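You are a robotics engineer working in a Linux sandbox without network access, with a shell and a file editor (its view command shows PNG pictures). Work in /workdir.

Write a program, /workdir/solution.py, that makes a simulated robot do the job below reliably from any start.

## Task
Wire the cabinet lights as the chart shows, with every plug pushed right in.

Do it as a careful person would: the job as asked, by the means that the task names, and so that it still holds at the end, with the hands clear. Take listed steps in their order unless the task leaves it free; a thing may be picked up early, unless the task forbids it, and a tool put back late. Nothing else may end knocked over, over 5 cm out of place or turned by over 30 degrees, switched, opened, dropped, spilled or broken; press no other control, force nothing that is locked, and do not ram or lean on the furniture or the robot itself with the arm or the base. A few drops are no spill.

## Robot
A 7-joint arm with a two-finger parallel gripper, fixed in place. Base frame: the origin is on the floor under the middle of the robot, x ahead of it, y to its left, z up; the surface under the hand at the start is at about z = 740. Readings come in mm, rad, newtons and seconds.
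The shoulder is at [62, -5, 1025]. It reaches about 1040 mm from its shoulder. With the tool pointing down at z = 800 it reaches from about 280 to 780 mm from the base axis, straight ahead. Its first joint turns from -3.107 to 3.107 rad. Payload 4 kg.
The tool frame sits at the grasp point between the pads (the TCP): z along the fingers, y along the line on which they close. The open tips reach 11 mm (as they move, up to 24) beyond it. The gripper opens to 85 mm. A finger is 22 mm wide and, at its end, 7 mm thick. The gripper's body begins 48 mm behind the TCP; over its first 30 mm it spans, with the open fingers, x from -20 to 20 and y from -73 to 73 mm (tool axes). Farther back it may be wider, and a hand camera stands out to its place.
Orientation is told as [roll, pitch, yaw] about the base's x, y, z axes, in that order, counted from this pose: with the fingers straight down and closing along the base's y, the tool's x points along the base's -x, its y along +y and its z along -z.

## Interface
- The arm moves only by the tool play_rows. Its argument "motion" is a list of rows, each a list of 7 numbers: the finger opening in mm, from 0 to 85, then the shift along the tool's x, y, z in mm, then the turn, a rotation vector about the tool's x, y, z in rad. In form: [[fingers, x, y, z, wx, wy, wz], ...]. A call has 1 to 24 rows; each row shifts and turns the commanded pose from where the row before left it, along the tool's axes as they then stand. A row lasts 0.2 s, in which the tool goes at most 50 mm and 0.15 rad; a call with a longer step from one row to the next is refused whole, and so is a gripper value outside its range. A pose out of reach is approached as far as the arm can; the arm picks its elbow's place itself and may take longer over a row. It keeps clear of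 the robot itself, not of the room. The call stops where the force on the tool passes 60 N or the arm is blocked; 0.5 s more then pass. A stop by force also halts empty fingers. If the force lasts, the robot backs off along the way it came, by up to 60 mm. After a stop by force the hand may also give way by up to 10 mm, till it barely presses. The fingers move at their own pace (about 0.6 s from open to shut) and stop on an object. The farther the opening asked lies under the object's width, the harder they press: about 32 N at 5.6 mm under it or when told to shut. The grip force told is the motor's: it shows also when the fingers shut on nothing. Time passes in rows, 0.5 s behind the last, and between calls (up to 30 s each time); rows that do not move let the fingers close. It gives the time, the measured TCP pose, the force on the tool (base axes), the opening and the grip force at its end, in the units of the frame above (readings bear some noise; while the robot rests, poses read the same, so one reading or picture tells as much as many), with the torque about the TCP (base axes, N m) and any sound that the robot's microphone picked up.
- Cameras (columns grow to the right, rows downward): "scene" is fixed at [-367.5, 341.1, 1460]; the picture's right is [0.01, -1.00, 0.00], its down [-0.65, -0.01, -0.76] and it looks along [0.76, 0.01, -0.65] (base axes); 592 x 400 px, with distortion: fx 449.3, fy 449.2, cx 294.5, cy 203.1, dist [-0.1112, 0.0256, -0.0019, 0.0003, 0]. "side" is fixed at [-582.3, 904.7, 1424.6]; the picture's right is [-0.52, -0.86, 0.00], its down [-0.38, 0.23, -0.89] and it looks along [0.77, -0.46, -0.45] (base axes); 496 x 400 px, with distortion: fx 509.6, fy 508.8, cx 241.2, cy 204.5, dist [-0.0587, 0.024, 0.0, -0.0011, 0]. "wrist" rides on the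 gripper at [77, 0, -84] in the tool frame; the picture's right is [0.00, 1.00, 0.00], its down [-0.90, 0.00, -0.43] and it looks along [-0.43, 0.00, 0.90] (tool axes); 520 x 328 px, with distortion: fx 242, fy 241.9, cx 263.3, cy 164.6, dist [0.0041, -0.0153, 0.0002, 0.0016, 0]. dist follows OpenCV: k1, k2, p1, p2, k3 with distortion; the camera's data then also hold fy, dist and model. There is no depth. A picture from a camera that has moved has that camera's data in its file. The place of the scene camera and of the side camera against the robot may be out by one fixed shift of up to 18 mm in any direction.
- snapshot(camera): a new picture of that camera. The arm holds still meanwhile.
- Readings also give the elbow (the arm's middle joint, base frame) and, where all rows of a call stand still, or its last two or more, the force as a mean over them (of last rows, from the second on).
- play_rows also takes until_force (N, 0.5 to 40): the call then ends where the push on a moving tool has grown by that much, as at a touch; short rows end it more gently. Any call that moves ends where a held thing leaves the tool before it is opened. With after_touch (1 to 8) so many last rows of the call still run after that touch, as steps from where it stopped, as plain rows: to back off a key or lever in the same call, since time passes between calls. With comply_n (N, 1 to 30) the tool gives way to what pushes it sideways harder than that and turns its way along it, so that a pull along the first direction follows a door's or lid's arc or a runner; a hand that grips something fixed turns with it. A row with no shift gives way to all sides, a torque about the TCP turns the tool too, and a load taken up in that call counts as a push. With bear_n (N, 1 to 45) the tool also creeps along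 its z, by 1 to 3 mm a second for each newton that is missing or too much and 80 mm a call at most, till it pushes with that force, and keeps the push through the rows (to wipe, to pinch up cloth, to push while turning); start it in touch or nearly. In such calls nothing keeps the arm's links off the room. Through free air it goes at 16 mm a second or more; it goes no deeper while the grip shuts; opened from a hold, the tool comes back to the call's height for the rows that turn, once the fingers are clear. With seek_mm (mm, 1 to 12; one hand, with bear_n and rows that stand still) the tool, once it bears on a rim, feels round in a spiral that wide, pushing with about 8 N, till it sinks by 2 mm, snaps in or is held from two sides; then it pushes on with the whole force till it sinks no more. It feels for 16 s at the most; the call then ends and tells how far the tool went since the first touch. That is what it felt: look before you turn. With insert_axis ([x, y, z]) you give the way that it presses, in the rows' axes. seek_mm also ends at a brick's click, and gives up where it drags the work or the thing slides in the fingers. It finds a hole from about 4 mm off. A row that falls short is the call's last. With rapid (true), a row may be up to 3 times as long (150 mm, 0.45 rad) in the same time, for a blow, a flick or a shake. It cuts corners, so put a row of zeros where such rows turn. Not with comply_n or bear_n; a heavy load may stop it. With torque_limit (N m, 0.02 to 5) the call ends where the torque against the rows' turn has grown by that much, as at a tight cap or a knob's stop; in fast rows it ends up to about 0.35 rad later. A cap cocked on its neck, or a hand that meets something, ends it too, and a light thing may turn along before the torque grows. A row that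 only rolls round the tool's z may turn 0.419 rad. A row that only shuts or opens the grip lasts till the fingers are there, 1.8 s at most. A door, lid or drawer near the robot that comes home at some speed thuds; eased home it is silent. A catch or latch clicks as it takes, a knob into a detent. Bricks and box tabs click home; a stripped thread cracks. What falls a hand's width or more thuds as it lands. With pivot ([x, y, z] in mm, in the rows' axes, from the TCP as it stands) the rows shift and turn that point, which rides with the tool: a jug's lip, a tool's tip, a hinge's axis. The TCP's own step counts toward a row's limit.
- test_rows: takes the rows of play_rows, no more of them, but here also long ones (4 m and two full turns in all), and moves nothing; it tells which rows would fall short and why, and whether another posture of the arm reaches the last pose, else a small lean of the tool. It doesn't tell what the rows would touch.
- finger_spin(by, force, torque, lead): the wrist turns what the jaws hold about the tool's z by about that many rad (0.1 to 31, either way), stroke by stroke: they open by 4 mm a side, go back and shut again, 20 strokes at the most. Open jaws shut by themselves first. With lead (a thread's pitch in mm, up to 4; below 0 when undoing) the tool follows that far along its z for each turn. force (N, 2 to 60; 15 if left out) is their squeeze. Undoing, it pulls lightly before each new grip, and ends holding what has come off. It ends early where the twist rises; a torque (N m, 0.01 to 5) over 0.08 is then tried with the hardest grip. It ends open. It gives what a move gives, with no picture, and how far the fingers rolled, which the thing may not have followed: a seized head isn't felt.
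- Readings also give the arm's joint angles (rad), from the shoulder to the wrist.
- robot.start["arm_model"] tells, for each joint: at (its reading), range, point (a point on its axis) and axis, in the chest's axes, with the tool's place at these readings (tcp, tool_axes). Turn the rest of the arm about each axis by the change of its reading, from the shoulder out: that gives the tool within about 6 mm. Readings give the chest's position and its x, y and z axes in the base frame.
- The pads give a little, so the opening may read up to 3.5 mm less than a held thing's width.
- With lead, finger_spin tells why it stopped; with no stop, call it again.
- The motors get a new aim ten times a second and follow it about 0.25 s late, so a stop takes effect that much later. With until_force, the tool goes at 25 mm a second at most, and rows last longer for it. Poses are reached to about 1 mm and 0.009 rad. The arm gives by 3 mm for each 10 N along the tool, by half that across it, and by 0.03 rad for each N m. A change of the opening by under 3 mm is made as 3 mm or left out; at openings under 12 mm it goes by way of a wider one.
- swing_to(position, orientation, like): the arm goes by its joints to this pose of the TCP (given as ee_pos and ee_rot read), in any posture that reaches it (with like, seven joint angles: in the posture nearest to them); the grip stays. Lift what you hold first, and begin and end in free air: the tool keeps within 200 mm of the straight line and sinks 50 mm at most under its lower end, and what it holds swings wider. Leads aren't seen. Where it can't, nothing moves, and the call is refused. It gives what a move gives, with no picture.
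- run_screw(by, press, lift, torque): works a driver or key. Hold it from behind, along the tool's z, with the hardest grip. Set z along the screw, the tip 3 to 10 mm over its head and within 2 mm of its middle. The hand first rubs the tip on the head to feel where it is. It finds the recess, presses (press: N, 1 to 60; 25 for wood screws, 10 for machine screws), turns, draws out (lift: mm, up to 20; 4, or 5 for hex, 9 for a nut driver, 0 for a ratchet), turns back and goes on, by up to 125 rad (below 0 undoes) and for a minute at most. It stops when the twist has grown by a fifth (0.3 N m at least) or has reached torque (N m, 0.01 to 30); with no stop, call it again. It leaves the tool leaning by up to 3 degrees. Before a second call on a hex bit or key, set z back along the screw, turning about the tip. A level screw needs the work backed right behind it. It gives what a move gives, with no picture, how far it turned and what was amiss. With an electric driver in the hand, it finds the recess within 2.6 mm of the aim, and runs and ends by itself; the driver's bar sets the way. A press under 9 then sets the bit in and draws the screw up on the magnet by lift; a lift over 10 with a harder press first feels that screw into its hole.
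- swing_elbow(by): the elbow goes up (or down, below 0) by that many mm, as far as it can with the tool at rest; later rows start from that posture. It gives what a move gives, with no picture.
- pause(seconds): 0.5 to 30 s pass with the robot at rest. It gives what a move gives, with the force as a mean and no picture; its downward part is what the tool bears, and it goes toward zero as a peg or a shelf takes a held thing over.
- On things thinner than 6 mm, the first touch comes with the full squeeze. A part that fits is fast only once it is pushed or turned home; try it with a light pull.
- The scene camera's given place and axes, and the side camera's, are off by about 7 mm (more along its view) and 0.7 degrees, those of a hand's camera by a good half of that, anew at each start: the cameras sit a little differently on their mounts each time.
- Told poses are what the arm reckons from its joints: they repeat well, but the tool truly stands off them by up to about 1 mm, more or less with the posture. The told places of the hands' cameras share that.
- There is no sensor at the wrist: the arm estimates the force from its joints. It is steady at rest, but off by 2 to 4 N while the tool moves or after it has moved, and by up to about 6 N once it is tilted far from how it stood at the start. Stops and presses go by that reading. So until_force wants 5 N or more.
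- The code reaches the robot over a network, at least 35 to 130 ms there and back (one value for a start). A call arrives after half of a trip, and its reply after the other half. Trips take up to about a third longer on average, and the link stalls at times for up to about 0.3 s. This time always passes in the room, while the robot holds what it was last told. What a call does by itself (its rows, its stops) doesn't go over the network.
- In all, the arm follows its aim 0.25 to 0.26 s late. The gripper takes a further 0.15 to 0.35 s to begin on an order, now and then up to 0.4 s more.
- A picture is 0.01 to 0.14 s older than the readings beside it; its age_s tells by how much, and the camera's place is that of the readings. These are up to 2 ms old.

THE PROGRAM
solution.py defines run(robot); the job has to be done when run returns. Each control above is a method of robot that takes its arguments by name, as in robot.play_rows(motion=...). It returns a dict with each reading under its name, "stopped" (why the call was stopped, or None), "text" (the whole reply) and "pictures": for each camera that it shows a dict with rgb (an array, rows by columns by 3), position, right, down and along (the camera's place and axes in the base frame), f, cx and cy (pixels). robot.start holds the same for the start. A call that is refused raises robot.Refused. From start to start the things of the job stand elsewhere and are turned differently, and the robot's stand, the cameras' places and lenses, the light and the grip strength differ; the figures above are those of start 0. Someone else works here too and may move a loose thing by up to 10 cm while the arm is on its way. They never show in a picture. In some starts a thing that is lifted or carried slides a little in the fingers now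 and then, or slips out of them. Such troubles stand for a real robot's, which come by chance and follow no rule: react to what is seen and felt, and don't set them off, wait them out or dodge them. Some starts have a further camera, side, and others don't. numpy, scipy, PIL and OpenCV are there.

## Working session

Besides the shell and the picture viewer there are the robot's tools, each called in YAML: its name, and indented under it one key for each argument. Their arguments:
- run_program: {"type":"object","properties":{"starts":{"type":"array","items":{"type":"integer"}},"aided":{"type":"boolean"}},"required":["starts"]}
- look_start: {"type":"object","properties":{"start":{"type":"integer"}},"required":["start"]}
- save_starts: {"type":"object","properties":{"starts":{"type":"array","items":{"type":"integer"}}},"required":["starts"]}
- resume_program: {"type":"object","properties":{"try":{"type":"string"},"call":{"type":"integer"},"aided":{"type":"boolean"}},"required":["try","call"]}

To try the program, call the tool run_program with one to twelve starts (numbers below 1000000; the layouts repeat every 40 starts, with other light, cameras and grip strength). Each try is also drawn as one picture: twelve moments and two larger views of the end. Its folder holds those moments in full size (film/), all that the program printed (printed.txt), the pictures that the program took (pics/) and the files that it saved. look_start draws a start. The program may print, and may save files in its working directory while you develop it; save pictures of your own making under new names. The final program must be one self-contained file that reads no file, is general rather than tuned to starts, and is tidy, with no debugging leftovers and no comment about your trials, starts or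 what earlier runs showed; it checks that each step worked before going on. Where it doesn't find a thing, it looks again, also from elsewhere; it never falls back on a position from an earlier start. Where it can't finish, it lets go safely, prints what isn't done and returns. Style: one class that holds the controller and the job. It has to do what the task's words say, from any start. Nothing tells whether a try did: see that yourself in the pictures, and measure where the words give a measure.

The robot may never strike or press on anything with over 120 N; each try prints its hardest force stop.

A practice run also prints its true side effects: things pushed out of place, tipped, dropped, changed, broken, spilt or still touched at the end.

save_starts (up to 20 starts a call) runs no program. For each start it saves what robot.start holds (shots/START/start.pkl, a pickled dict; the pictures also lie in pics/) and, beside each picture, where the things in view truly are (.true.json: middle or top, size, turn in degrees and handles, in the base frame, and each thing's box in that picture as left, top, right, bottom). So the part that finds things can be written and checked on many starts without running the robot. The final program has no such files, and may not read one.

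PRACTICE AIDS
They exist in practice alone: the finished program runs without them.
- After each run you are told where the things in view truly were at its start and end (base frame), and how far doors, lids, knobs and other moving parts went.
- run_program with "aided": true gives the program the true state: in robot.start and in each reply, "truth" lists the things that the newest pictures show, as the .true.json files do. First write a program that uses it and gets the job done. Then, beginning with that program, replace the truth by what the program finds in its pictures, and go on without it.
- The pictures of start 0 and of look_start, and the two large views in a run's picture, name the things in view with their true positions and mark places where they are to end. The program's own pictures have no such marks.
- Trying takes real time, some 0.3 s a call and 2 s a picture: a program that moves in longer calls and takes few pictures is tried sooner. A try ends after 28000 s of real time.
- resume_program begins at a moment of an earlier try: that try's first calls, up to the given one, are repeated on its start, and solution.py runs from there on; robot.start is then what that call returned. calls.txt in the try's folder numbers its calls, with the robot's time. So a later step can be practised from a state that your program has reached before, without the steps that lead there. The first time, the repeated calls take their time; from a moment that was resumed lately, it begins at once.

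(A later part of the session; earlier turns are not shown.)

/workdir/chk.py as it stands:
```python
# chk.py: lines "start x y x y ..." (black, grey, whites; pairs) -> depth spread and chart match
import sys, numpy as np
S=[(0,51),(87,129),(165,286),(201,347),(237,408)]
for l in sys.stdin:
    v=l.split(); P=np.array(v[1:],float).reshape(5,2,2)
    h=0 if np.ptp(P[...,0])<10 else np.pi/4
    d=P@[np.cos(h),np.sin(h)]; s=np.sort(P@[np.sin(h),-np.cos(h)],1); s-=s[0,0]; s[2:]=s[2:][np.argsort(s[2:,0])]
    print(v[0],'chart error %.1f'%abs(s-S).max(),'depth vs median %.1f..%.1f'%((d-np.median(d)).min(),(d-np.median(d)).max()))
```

View /workdir/start0/pics/000_scene.png

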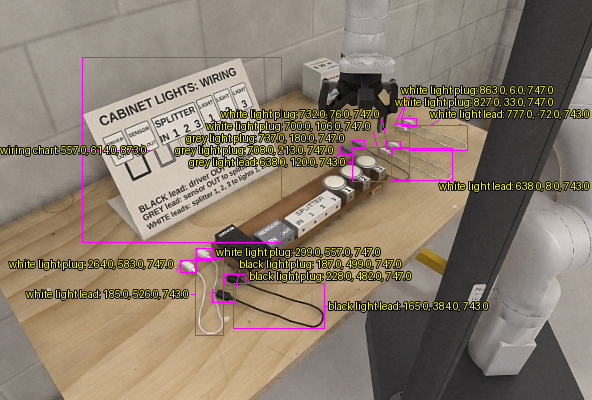

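run_program:
  starts: [1596,1637,1678,1719,1720,1761,1802,1843,1884,1925,1966,2007]

```text
start 1596: the program ran to its end; ended at 551 s after 250 calls; force stops 0; side effects: none; picture: runs/035_start1596/film.png
truly, at the start (base frame, mm): black light lead middle [240.0, 642.0, 743.0]; black light plug middle [265.0, 753.0, 747.0], turned -19.0 degrees; black light plug middle [307.0, 739.0, 747.0], turned -19.0 degrees; grey light lead middle [477.0, 198.0, 743.0]; grey light plug middle [574.0, 261.0, 747.0], turned -68.0 degrees; grey light plug middle [591.0, 221.0, 747.0], turned -68.0 degrees; white light lead middle [-15.0, 629.0, 742.0]; white light plug middle [59.0, 719.0, 747.0], turned -50.0 degrees; white light plug middle [87.0, 685.0, 747.0], turned -50.0 degrees; white light lead middle [626.0, 165.0, 743.0]; white light plug middle [700.0, 255.0, 747.0], turned -50.0 degrees; white light plug middle [728.0, 221.0, 747.0], turned -50.0 degrees; white light lead middle [763.0, 183.0, 743.0]; white light plug middle [807.0, 291.0, 747.0], turned -33.0 degrees; white light plug middle [844.0, 266.0, 747.0], turned -33.0 degrees; wiring chart middle [648.0, 574.0, 873.0], turned -41.0 degrees
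truly, at the end (base frame, mm): black light lead middle [172.0, 465.0, 771.0]; black light plug middle [267.0, 527.0, 789.0], turned 135.0 degrees; black light plug middle [230.0, 563.0, 789.0], turned -45.0 degrees; grey light lead middle [226.0, 411.0, 775.0]; grey light plug middle [322.0, 471.0, 789.0], turned 135.0 degrees; grey light plug middle [292.0, 501.0, 789.0], turned -45.0 degrees; white light lead middle [362.0, 286.0, 767.0]; white light plug middle [476.0, 317.0, 789.0], turned 135.0 degrees; white light plug middle [373.0, 420.0, 789.0], turned -45.0 degrees; white light lead middle [311.0, 329.0, 764.0]; white light plug middle [347.0, 446.0, 789.0], turned -45.0 degrees; white light plug middle [433.0, 360.0, 789.0], turned -45.0 degrees; white light lead middle [380.0, 265.0, 766.0]; white light plug middle [398.0, 395.0, 789.0], turned -45.0 degrees; white light plug middle [519.0, 274.0, 789.0], turned -45.0 degrees; wiring chart middle [648.0, 574.0, 873.0], turned -41.0 degrees

start 1637: the program ran to its end; ended at 551 s after 249 calls; force stops 0; side effects: none; picture: runs/035_start1637/film.png
truly, at the start (base frame, mm): black light lead middle [224.0, 532.0, 743.0]; black light plug middle [285.0, 631.0, 747.0], turned -43.0 degrees; black light plug middle [317.0, 601.0, 747.0], turned -43.0 degrees; grey light lead middle [656.0, 195.0, 745.0]; grey light plug middle [709.0, 302.0, 747.0], turned -47.0 degrees; grey light plug middle [739.0, 270.0, 747.0], turned -47.0 degrees; white light lead middle [194.0, 623.0, 743.0]; white light plug middle [213.0, 738.0, 747.0], turned -20.0 degrees; white light plug middle [254.0, 723.0, 747.0], turned -20.0 degrees; white light lead middle [685.0, 184.0, 743.0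]; white light plug middle [787.0, 240.0, 747.0], turned -72.0 degrees; white light plug middle [801.0, 198.0, 747.0], turned -72.0 degrees; white light lead middle [764.0, -104.0, 743.0]; white light plug middle [793.0, 9.0, 747.0], turned -25.0 degrees; white light plug middle [833.0, -10.0, 747.0], turned -25.0 degrees
truly, at the end (base frame, mm): black light lead middle [237.0, 401.0, 765.0]; black light plug middle [301.0, 492.0, 789.0], turned -45.0 degrees; black light plug middle [337.0, 456.0, 790.0], turned -45.0 degrees; grey light lead middle [303.0, 347.0, 768.0]; grey light plug middle [363.0, 430.0, 789.0], turned 48.0 degrees; grey light plug middle [392.0, 401.0, 789.0], turned 135.0 degrees; white light lead middle [418.0, 224.0, 764.0]; white light plug middle [443.0, 350.0, 789.0], turned -45.0 degrees; white light plug middle [546.0, 246.0, 790.0], turned -45.0 degrees; white light lead middle [382.0, 258.0, 762.0]; white light plug middle [418.0, 375.0, 789.0], turned -45.0 degrees; white light plug middle [503.0, 289.0, 789.0], turned -45.0 degrees; white light lead middle [453.0, 192.0, 766.0]; white light plug middle [469.0, 324.0, 789.0], turned -45.0 degrees; white light plug middle [589.0, 203.0, 790.0], turned -45.0 degrees; wiring chart middle [648.0, 673.0, 873.0], turned -65.0 degrees

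start 1678: the program ran to its end; ended at 495 s after 228 calls; force stops 0; side effects: none; picture: runs/035_start1678/film.png
truly, at the start (base frame, mm): black light lead middle [162.0, 692.0, 743.0]; black light plug middle [266.0, 744.0, 747.0], turned -75.0 degrees; black light plug middle [278.0, 701.0, 747.0], turned -75.0 degrees; grey light lead middle [556.0, 195.0, 743.0]; grey light plug middle [631.0, 284.0, 747.0], turned -51.0 degrees; grey light plug middle [659.0, 249.0, 747.0], turned -51.0 degrees; white light lead middle [-65.0, 582.0, 742.0]; white light plug middle [16.0, 666.0, 747.0], turned -55.0 degrees; white light plug middle [41.0, 630.0, 747.0], turned -55.0 degrees; white light lead middle [513.0, 60.0, 743.0]; white light plug middle [601.0, 136.0, 747.0], turned -60.0 degrees; white light plug middle [623.0, 98.0, 747.0], turned -60.0 degrees; white light lead middle [732.0, 32.0, 743.0]; white light plug middle [768.0, 143.0, 747.0], turned -29.0 degrees; white light plug middle [807.0, 121.0, 747.0], turned -29.0 degrees
truly, at the end (base frame, mm): black light lead middle [133.0, 432.0, 774.0]; black light plug middle [231.0, 491.0, 789.0], turned 135.0 degrees; black light plug middle [195.0, 527.0, 789.0], turned -45.0 degrees; grey light lead middle [191.0, 376.0, 775.0]; grey light plug middle [286.0, 436.0, 789.0], turned 135.0 degrees; grey light plug middle [257.0, 466.0, 789.0], turned -45.0 degrees; white light lead middle [352.0, 224.0, 768.0]; white light plug middle [484.0, 239.0, 789.0], turned 135.0 degrees; white light plug middle [363.0, 360.0, 789.0], turned -45.0 degrees; white light lead middle [275.0, 294.0, 764.0]; white light plug middle [312.0, 411.0, 789.0], turned -45.0 degrees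; white light plug middle [397.0, 325.0, 789.0], turned -45.0 degrees; white light lead middle [311.0, 260.0, 765.0]; white light plug middle [337.0, 385.0, 789.0], turned -45.0 degrees; white light plug middle [440.0, 282.0, 789.0], turned -45.0 degrees; wiring chart middle [568.0, 675.0, 873.0], turned -52.0 degrees

start 1719: the program ran to its end; ended at 679 s after 339 calls; force stops 0; side effects: none; picture: runs/035_start1719/film.png
truly, at the start (base frame, mm): black light lead middle [281.0, 448.0, 743.0]; black light plug middle [314.0, 555.0, 747.0], turned -18.0 degrees; black light plug middle [356.0, 541.0, 747.0], turned -18.0 degrees; grey light lead middle [748.0, 119.0, 743.0]; grey light plug middle [776.0, 223.0, 747.0], turned -10.0 degrees; grey light plug middle [819.0, 215.0, 747.0], turned -10.0 degrees; white light lead middle [227.0, 569.0, 743.0]; white light plug middle [265.0, 679.0, 747.0], turned -30.0 degrees; white light plug middle [303.0, 657.0, 747.0], turned -30.0 degrees; white light lead middle [750.0, 39.0, 743.0]; white light plug middle [803.0, 142.0, 747.0], turned -38.0 degrees; white light plug middle [838.0, 115.0, 747.0], turned -38.0 degrees; white light lead middle [881.0, 10.0, 743.0]; white light plug middle [907.0, 123.0, 747.0], turned -24.0 degrees; white light plug middle [947.0, 106.0, 747.0], turned -24.0 degrees; wiring chart middle [611.0, 600.0, 873.0], turned -34.0 degrees
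truly, at the end (base frame, mm): black light lead middle [226.0, 346.0, 765.0]; black light plug middle [301.0, 421.0, 789.0], turned -45.0 degrees; black light plug middle [337.0, 385.0, 789.0], turned -45.0 degrees; grey light lead middle [282.0, 300.0, 762.0]; grey light plug middle [362.0, 360.0, 789.0], turned -45.0 degrees; grey light plug middle [392.0, 330.0, 789.0], turned -45.0 degrees; white light lead middle [397.0, 177.0, 768.0]; white light plug middle [503.0, 219.0, 789.0], turned 135.0 degrees; white light plug middle [418.0, 305.0, 789.0], turned -45.0 degrees; white light lead middle [414.0, 158.0, 766.0]; white light plug middle [443.0, 279.0, 789.0], turned -45.0 degrees; white light plug middle [546.0, 176.0, 789.0], turned -45.0 degrees; white light lead middle [454.0, 121.0, 765.0]; white light plug middle [469.0, 254.0, 789.0], turned -45.0 degrees; white light plug middle [589.0, 133.0, 789.0], turned -45.0 degrees; wiring chart middle [611.0, 600.0, 873.0], turned -34.0 degrees
white lead: the lead can't be taken as it was seen
white lead: the lead can't be taken as it was seen
white lead: the lead can't be taken as it was seen
white lead: the fingers didn't shut on the lead as expected

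start 1720: the program ran to its end; ended at 516 s after 248 calls; force stops 0; side effects: none; picture: runs/035_start1720/film.png
truly, at the start (base frame, mm): black light lead middle [165.0, 384.0, 743.0]; black light plug middle [187.0, 499.0, 747.0], turned -22.0 degrees; black light plug middle [228.0, 482.0, 747.0], turned -22.0 degrees; grey light lead middle [638.0, 120.0, 743.0]; grey light plug middle [708.0, 213.0, 747.0], turned -48.0 degrees; grey light plug middle [737.0, 180.0, 747.0], turned -48.0 degrees; white light lead middle [185.0, 526.0, 743.0]; white light plug middle [264.0, 583.0, 747.0], turned -38.0 degrees; white light plug middle [299.0, 557.0, 747.0], turned -38.0 degrees; white light lead middle [638.0, 8.0, 743.0]; white light plug middle [700.0, 106.0, 747.0], turned -43.0 degrees; white light plug middle [732.0, 76.0, 747.0], turned -43.0 degrees; white light lead middle [777.0, -72.0, 743.0]; white light plug middle [827.0, 33.0, 747.0], turned -37.0 degrees; white light plug middle [863.0, 6.0, 747.0], turned -37.0 degrees
truly, at the end (base frame, mm): black light lead middle [164.0, 333.0, 764.0]; black light plug middle [230.0, 421.0, 789.0], turned -45.0 degrees; black light plug middle [266.0, 385.0, 789.0], turned -45.0 degrees; grey light lead middle [226.0, 270.0, 775.0]; grey light plug middle [322.0, 330.0, 789.0], turned 135.0 degrees; grey light plug middle [292.0, 360.0, 789.0], turned -45.0 degrees; white light lead middle [334.0, 179.0, 767.0]; white light plug middle [373.0, 279.0, 789.0], turned -45.0 degrees; white light plug middle [476.0, 176.0, 789.0], turned -45.0 degrees; white light lead middle [329.0, 186.0, 764.0]; white light plug middle [433.0, 219.0, 789.0], turned -119.0 degrees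; white light plug middle [347.0, 304.0, 789.0], turned -45.0 degrees; white light lead middle [381.0, 124.0, 765.0]; white light plug middle [398.0, 254.0, 789.0], turned -45.0 degrees; white light plug middle [519.0, 133.0, 789.0], turned -45.0 degrees; wiring chart middle [557.0, 614.0, 873.0], turned -46.0 degrees

start 1761: the program ran to its end; ended at 554 s after 259 calls; force stops 0; side effects: none; picture: runs/035_start1761/film.png
truly, at the start (base frame, mm): black light lead middle [90.0, 699.0, 743.0]; black light plug middle [198.0, 742.0, 747.0], turned -79.0 degrees; black light plug middle [206.0, 698.0, 747.0], turned -79.0 degrees; grey light lead middle [449.0, 154.0, 742.0]; grey light plug middle [521.0, 246.0, 747.0], turned -49.0 degrees; grey light plug middle [550.0, 212.0, 747.0], turned -49.0 degrees; white light lead middle [-8.0, 790.0, 743.0]; white light plug middle [96.0, 843.0, 747.0], turned -74.0 degrees; white light plug middle [108.0, 801.0, 747.0], turned -74.0 degrees; white light lead middle [590.0, 260.0, 743.0]; white light plug middle [624.0, 370.0, 747.0], turned -60.0 degrees; white light plug middle [646.0, 332.0, 747.0], turned -60.0 degrees; white light lead middle [589.0, 152.0, 743.0]; white light plug middle [672.0, 234.0, 747.0], turned -56.0 degrees; white light plug middle [696.0, 197.0, 747.0], turned -56.0 degrees
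truly, at the end (base frame, mm): black light lead middle [131.0, 508.0, 762.0]; black light plug middle [195.0, 598.0, 789.0], turned -45.0 degrees; black light plug middle [231.0, 562.0, 789.0], turned -45.0 degrees; grey light lead middle [189.0, 450.0, 764.0]; grey light plug middle [256.0, 537.0, 789.0], turned -45.0 degrees; grey light plug middle [286.0, 507.0, 789.0], turned -45.0 degrees; white light lead middle [346.0, 301.0, 773.0]; white light plug middle [483.0, 310.0, 789.0], turned 145.0 degrees; white light plug middle [362.0, 430.0, 789.0], turned 135.0 degrees; white light lead middle [338.0, 372.0, 763.0]; white light plug middle [397.0, 396.0, 789.0], turned -45.0 degrees; white light plug middle [312.0, 481.0, 789.0], turned -45.0 degrees; white light lead middle [324.0, 322.0, 771.0]; white light plug middle [440.0, 353.0, 789.0], turned 135.0 degrees; white light plug middle [337.0, 456.0, 789.0], turned -45.0 degrees; wiring chart middle [570.0, 755.0, 873.0], turned -51.0 degrees

start 1802: the program ran to its end; ended at 527 s after 246 calls; force stops 0; side effects: none; picture: runs/035_start1802/film.png
truly, at the start (base frame, mm): black light lead middle [226.0, 607.0, 743.0]; black light plug middle [325.0, 672.0, 747.0], turned -75.0 degrees; black light plug middle [336.0, 629.0, 747.0], turned -75.0 degrees; grey light lead middle [573.0, 11.0, 744.0]; grey light plug middle [564.0, 129.0, 747.0], turned -6.0 degrees; grey light plug middle [608.0, 120.0, 747.0], turned -7.0 degrees; white light lead middle [106.0, 508.0, 743.0]; white light plug middle [111.0, 624.0, 747.0], turned -14.0 degrees; white light plug middle [154.0, 614.0, 747.0], turned -14.0 degrees; white light lead middle [632.0, -31.0, 744.0];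 white light plug middle [680.0, 73.0, 747.0], turned -32.0 degrees; white light plug middle [716.0, 51.0, 747.0], turned -35.0 degrees; white light lead middle [731.0, 145.0, 743.0]; white light plug middle [815.0, 224.0, 747.0], turned -58.0 degrees; white light plug middle [839.0, 187.0, 747.0], turned -58.0 degrees; wiring chart middle [649.0, 495.0, 873.0], turned -40.0 degrees
truly, at the end (base frame, mm): black light lead middle [200.0, 367.0, 775.0]; black light plug middle [302.0, 420.0, 789.0], turned 135.0 degrees; black light plug middle [266.0, 457.0, 789.0], turned -45.0 degrees; grey light lead middle [261.0, 308.0, 762.0]; grey light plug middle [327.0, 395.0, 789.0], turned -45.0 degrees; grey light plug middle [357.0, 365.0, 789.0], turned -45.0 degrees; white light lead middle [397.0, 187.0, 771.0]; white light plug middle [511.0, 211.0, 789.0], turned -165.0 degrees; white light plug middle [408.0, 314.0, 789.0], turned -45.0 degrees; white light lead middle [415.0, 160.0, 766.0]; white light plug middle [433.0, 289.0, 789.0], turned -45.0 degrees; white light plug middle [554.0, 168.0, 789.0], turned -45.0 degrees; white light lead middle [347.0, 223.0, 762.0]; white light plug middle [382.0, 340.0, 789.0], turned -45.0 degrees; white light plug middle [468.0, 254.0, 789.0], turned -45.0 degrees; wiring chart middle [649.0, 495.0, 873.0], turned -40.0 degrees

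start 1843: the program ran to its end; ended at 532 s after 251 calls; force stops 0; side effects: none; picture: runs/035_start1843/film.png
truly, at the start (base frame, mm): black light lead middle [190.0, 349.0, 742.0]; black light plug middle [256.0, 446.0, 747.0], turned -45.0 degrees; black light plug middle [287.0, 414.0, 747.0], turned -45.0 degrees; grey light lead middle [608.0, 115.0, 743.0]; grey light plug middle [688.0, 200.0, 747.0], turned -54.0 degrees; grey light plug middle [714.0, 164.0, 747.0], turned -54.0 degrees; white light lead middle [218.0, 601.0, 743.0]; white light plug middle [243.0, 715.0, 747.0], turned -23.0 degrees; white light plug middle [283.0, 697.0, 747.0], turned -23.0 degrees; white light lead middle [740.0, 130.0, 743.0]; white light plug middle [846.0, 182.0, 747.0], turned -82.0 degrees; white light plug middle [852.0, 139.0, 747.0], turned -82.0 degrees; white light lead middle [694.0, -149.0, 743.0]; white light plug middle [700.0, -33.0, 747.0], turned -14.0 degrees; white light plug middle [743.0, -43.0, 747.0], turned -14.0 degrees
truly, at the end (base frame, mm): black light lead middle [203.0, 362.0, 775.0]; black light plug middle [302.0, 420.0, 789.0], turned 135.0 degrees; black light plug middle [266.0, 456.0, 789.0], turned -45.0 degrees; grey light lead middle [257.0, 312.0, 763.0]; grey light plug middle [327.0, 395.0, 789.0], turned -45.0 degrees; grey light plug middle [357.0, 365.0, 789.0], turned -45.0 degrees; white light lead middle [351.0, 218.0, 770.0]; white light plug middle [468.0, 254.0, 789.0], turned 135.0 degrees; white light plug middle [382.0, 340.0, 789.0], turned -45.0 degrees; white light lead middle [423.0, 153.0, 769.0]; white light plug middle [554.0, 168.0, 789.0], turned 135.0 degrees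; white light plug middle [433.0, 289.0, 789.0], turned -60.0 degrees; white light lead middle [384.0, 188.0, 765.0]; white light plug middle [408.0, 314.0, 789.0], turned -45.0 degrees; white light plug middle [511.0, 211.0, 789.0], turned -45.0 degrees; wiring chart middle [655.0, 564.0, 873.0], turned -37.0 degrees

start 1884: the program ran to its end; ended at 558 s after 267 calls; force stops 0; side effects: none; picture: runs/035_start1884/film.png
truly, at the start (base frame, mm): black light lead middle [194.0, 641.0, 743.0]; black light plug middle [299.0, 691.0, 747.0], turned -76.0 degrees; black light plug middle [310.0, 649.0, 747.0], turned -76.0 degrees; grey light lead middle [502.0, 117.0, 743.0]; grey light plug middle [596.0, 186.0, 747.0], turned -64.0 degrees; grey light plug middle [615.0, 146.0, 747.0], turned -64.0 degrees; white light lead middle [39.0, 558.0, 743.0]; white light plug middle [101.0, 657.0, 747.0], turned -43.0 degrees; white light plug middle [133.0, 627.0, 747.0], turned -43.0 degrees; white light lead middle [666.0, 117.0, 743.0]; white light plug middle [661.0, 233.0, 747.0], turned -9.0 degrees; white light plug middle [705.0, 226.0, 747.0], turned -9.0 degrees; white light lead middle [593.0, -47.0, 743.0]; white light plug middle [696.0, 7.0, 747.0], turned -73.0 degrees; white light plug middle [709.0, -35.0, 747.0], turned -73.0 degrees
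truly, at the end (base frame, mm): black light lead middle [163.0, 406.0, 763.0]; black light plug middle [230.0, 492.0, 789.0], turned -45.0 degrees; black light plug middle [266.0, 456.0, 789.0], turned -45.0 degrees; grey light lead middle [224.0, 344.0, 777.0]; grey light plug middle [322.0, 401.0, 789.0], turned 135.0 degrees; grey light plug middle [292.0, 430.0, 789.0], turned -45.0 degrees; white light lead middle [321.0, 251.0, 769.0]; white light plug middle [432.0, 290.0, 789.0], turned 135.0 degrees; white light plug middle [347.0, 375.0, 789.0], turned -45.0 degrees; white light lead middle [361.0, 222.0, 771.0]; white light plug middle [476.0, 247.0, 789.0], turned -173.0 degrees; white light plug middle [372.0, 350.0, 789.0], turned -45.0 degrees; white light lead middle [380.0, 195.0, 766.0]; white light plug middle [398.0, 324.0, 789.0], turned -45.0 degrees; white light plug middle [519.0, 203.0, 789.0], turned -45.0 degrees; wiring chart middle [639.0, 507.0, 873.0], turned -46.0 degrees

start 1925: the program ran to its end; ended at 487 s after 228 calls; force stops 0; side effects: none; picture: runs/035_start1925/film.png
truly, at the start (base frame, mm): black light lead middle [258.0, 700.0, 743.0]; black light plug middle [344.0, 756.0, 747.0], turned -47.0 degrees; black light plug middle [374.0, 724.0, 747.0], turned -47.0 degrees; grey light lead middle [428.0, 201.0, 743.0]; grey light plug middle [539.0, 238.0, 747.0], turned -82.0 degrees; grey light plug middle [544.0, 194.0, 747.0], turned -82.0 degrees; white light lead middle [17.0, 689.0, 743.0]; white light plug middle [50.0, 801.0, 747.0], turned -27.0 degrees; white light plug middle [89.0, 780.0, 747.0], turned -27.0 degrees; white light lead middle [728.0, 176.0, 743.0];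 white light plug middle [727.0, 292.0, 747.0], turned -10.0 degrees; white light plug middle [770.0, 284.0, 747.0], turned -10.0 degrees; white light lead middle [698.0, 19.0, 743.0]; white light plug middle [715.0, 134.0, 747.0], turned -20.0 degrees; white light plug middle [757.0, 119.0, 747.0], turned -20.0 degrees
truly, at the end (base frame, mm): black light lead middle [145.0, 502.0, 763.0]; black light plug middle [231.0, 562.0, 789.0], turned 135.0 degrees; black light plug middle [195.0, 598.0, 789.0], turned -45.0 degrees; grey light lead middle [189.0, 449.0, 763.0]; grey light plug middle [257.0, 536.0, 789.0], turned -45.0 degrees; grey light plug middle [286.0, 507.0, 789.0], turned -45.0 degrees; white light lead middle [352.0, 296.0, 767.0]; white light plug middle [484.0, 309.0, 789.0], turned 135.0 degrees; white light plug middle [363.0, 430.0, 789.0], turned -45.0 degrees; white light lead middle [277.0, 364.0, 762.0]; white light plug middle [312.0, 481.0, 789.0], turned -45.0 degrees; white light plug middle [397.0, 396.0, 789.0], turned -45.0 degrees; white light lead middle [312.0, 330.0, 764.0]; white light plug middle [337.0, 456.0, 789.0], turned -45.0 degrees; white light plug middle [440.0, 353.0, 789.0], turned -45.0 degrees; wiring chart middle [659.0, 609.0, 873.0], turned -62.0 degrees

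start 1966: the program ran to its end; ended at 470 s after 224 calls; force stops 0; side effects: none; picture: runs/035_start1966/film.png
truly, at the start (base frame, mm): black light lead middle [241.0, 556.0, 743.0]; black light plug middle [318.0, 633.0, 747.0], turned -41.0 degrees; black light plug middle [351.0, 604.0, 747.0], turned -41.0 degrees; grey light lead middle [576.0, 178.0, 744.0]; grey light plug middle [651.0, 269.0, 747.0], turned -54.0 degrees; grey light plug middle [676.0, 233.0, 747.0], turned -54.0 degrees; white light lead middle [184.0, 597.0, 743.0]; white light plug middle [220.0, 708.0, 747.0], turned -29.0 degrees; white light plug middle [259.0, 687.0, 747.0], turned -29.0 degrees; white light lead middle [603.0, 127.0, 743.0]; white light plug middle [707.0, 180.0, 747.0], turned -74.0 degrees; white light plug middle [719.0, 137.0, 747.0], turned -74.0 degrees; white light lead middle [622.0, -135.0, 743.0]; white light plug middle [637.0, -19.0, 747.0], turned -18.0 degrees; white light plug middle [678.0, -33.0, 747.0], turned -18.0 degrees
truly, at the end (base frame, mm): black light lead middle [118.0, 387.0, 765.0]; black light plug middle [195.0, 457.0, 789.0], turned -45.0 degrees; black light plug middle [231.0, 421.0, 789.0], turned -45.0 degrees; grey light lead middle [188.0, 308.0, 775.0]; grey light plug middle [286.0, 365.0, 789.0], turned 135.0 degrees; grey light plug middle [257.0, 395.0, 789.0], turned -45.0 degrees; white light lead middle [326.0, 181.0, 768.0]; white light plug middle [440.0, 211.0, 789.0], turned 135.0 degrees; white light plug middle [337.0, 314.0, 789.0], turned -45.0 degrees; white light lead middle [282.0, 217.0, 770.0]; white light plug middle [397.0, 254.0, 789.0], turned 135.0 degrees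; white light plug middle [312.0, 340.0, 789.0], turned -45.0 degrees; white light lead middle [345.0, 160.0, 767.0]; white light plug middle [363.0, 289.0, 789.0], turned -45.0 degrees; white light plug middle [483.0, 168.0, 789.0], turned -45.0 degrees; wiring chart middle [662.0, 522.0, 873.0], turned -60.0 degrees

start 2007: the program ran to its end; ended at 479 s after 224 calls; force stops 0; side effects: none; picture: runs/035_start2007/film.png
truly, at the start (base frame, mm): black light lead middle [390.0, 280.0, 743.0]; black light plug middle [506.0, 283.0, 747.0], turned -99.0 degrees; black light plug middle [499.0, 239.0, 747.0], turned -99.0 degrees; grey light lead middle [417.0, -284.0, 743.0]; grey light plug middle [533.0, -298.0, 747.0], turned -108.0 degrees; grey light plug middle [519.0, -340.0, 747.0], turned -108.0 degrees; white light lead middle [463.0, 300.0, 743.0]; white light plug middle [580.0, 304.0, 747.0], turned -98.0 degrees; white light plug middle [571.0, 261.0, 747.0], turned -98.0 degrees; white light lead middle [510.0, -361.0, 743.0]; white light plug middle [629.0, -368.0, 747.0], turned -123.0 degrees; white light plug middle [606.0, -405.0, 747.0], turned -123.0 degrees; white light lead middle [371.0, -564.0, 743.0]; white light plug middle [477.0, -517.0, 747.0], turned -77.0 degrees; white light plug middle [487.0, -560.0, 747.0], turned -77.0 degrees; wiring chart middle [776.0, 49.0, 873.0], turned -86.0 degrees
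truly, at the end (base frame, mm): black light lead middle [301.0, 168.0, 764.0]; black light plug middle [411.0, 185.0, 789.0], turned -90.0 degrees; black light plug middle [411.0, 134.0, 789.0], turned -90.0 degrees; grey light lead middle [302.0, 91.0, 765.0]; grey light plug middle [411.0, 98.0, 789.0], turned -90.0 degrees; grey light plug middle [411.0, 56.0, 790.0], turned -90.0 degrees; white light lead middle [303.0, -40.0, 762.0]; white light plug middle [411.0, 20.0, 789.0], turned -90.0 degrees; white light plug middle [411.0, -101.0, 789.0], turned -90.0 degrees; white light lead middle [310.0, -112.0, 764.0]; white light plug middle [411.0, -16.0, 789.0], turned -90.0 degrees; white light plug middle [411.0, -162.0, 789.0], turned -90.0 degrees; white light lead middle [307.0, -133.0, 765.0]; white light plug middle [411.0, -52.0, 789.0], turned -90.0 degrees; white light plug middle [411.0, -223.0, 789.0], turned -90.0 degrees; wiring chart middle [776.0, 49.0, 873.0], turned -86.0 degrees
```

```bash
cd /workdir && python chk.py <<'E'
1596 267 527 230 563 322 471 292 501 476 317 373 420 347 446 433 360 398 395 519 274
1637 301 492 337 456 363 430 392 401 443 350 546 246 418 375 503 289 469 324 589 203
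1678 231 491 195 527 286 436 257 466 484 239 363 360 312 411 397 325 337 385 440 282
1719 301 421 337 385 362 360 392 330 503 219 418 305 443 279 546 176 469 254 589 133
1720 230 421 266 385 322 330 292 360 373 279 476 176 433 219 347 304 398 254 519 133
1761 195 598 231 562 256 537 286 507 483 310 362 430 397 396 312 481 440 353 337 456
1802 302 420 266 457 327 395 357 365 511 211 408 314 433 289 554 168 382 340 468 254
1843 302 420 266 456 327 395 357 365 468 254 382 340 554 168 433 289 408 314 511 211
1884 230 492 266 456 322 401 292 430 432 290 347 375 476 247 372 350 398 324 519 203
1925 231 562 195 598 257 536 286 507 484 309 363 430 312 481 397 396 337 456 440 353
1966 195 457 231 421 286 365 257 395 440 211 337 314 397 254 312 340 363 289 483 168
2007 411 185 411 134 411 98 411 56 411 20 411 -101 411 -16 411 -162 411 -52 411 -223
E
ls runs/035_start1719 runs/035_start1719/film; ls runs/035_start1719/pics | wc -l; cat runs/035_start1719/printed.txt; ls runs | tail -40
```

```text
1596 chart error 1.2 depth vs median 0.0..0.7
1637 chart error 0.7 depth vs median -0.7..0.0
1678 chart error 0.5 depth vs median -0.0..0.7
1719 chart error 0.7 depth vs median -0.0..0.7
1720 chart error 0.5 depth vs median -0.7..0.0
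1761 chart error 0.7 depth vs median -0.7..0.0
1802 chart error 0.6 depth vs median 0.0..0.7
1843 chart error 1.0 depth vs median 0.0..0.0
1884 chart error 0.7 depth vs median 0.0..0.7
1925 chart error 0.7 depth vs median 0.0..0.0
1966 chart error 0.7 depth vs median -0.4..0.4
2007 chart error 0.0 depth vs median 0.0..0.0
runs/035_start1719:
calls.txt
film
film.png
pics
printed.txt
solution.py

runs/035_start1719/film:
00_0s.png
01_38s.png
02_74s.png
03_99s.png
04_123s.png
05_162s.png
06_231s.png
07_299s.png
08_374s.png
09_462s.png
10_571s.png
11_679s.png
158
white lead: the lead can't be taken as it was seen
white lead: the lead can't be taken as it was seen
white lead: the lead can't be taken as it was seen
white lead: the fingers didn't shut on the lead as expected
030_start530
030_start571
031_start202
032_start202
033_start1022
033_start1063
033_start612
033_start653
033_start694
033_start735
033_start776
033_start817
033_start858
033_start899
033_start940
033_start981
034_start1104
034_start1145
034_start1186
034_start1227
034_start1268
034_start1309
034_start1350
034_start1391
034_start1432
034_start1473
034_start1514
034_start1555
035_start1596
035_start1637
035_start1678
035_start1719
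035_start1720
035_start1761
035_start1802
035_start1843
035_start1884
035_start1925
035_start1966
035_start2007
```

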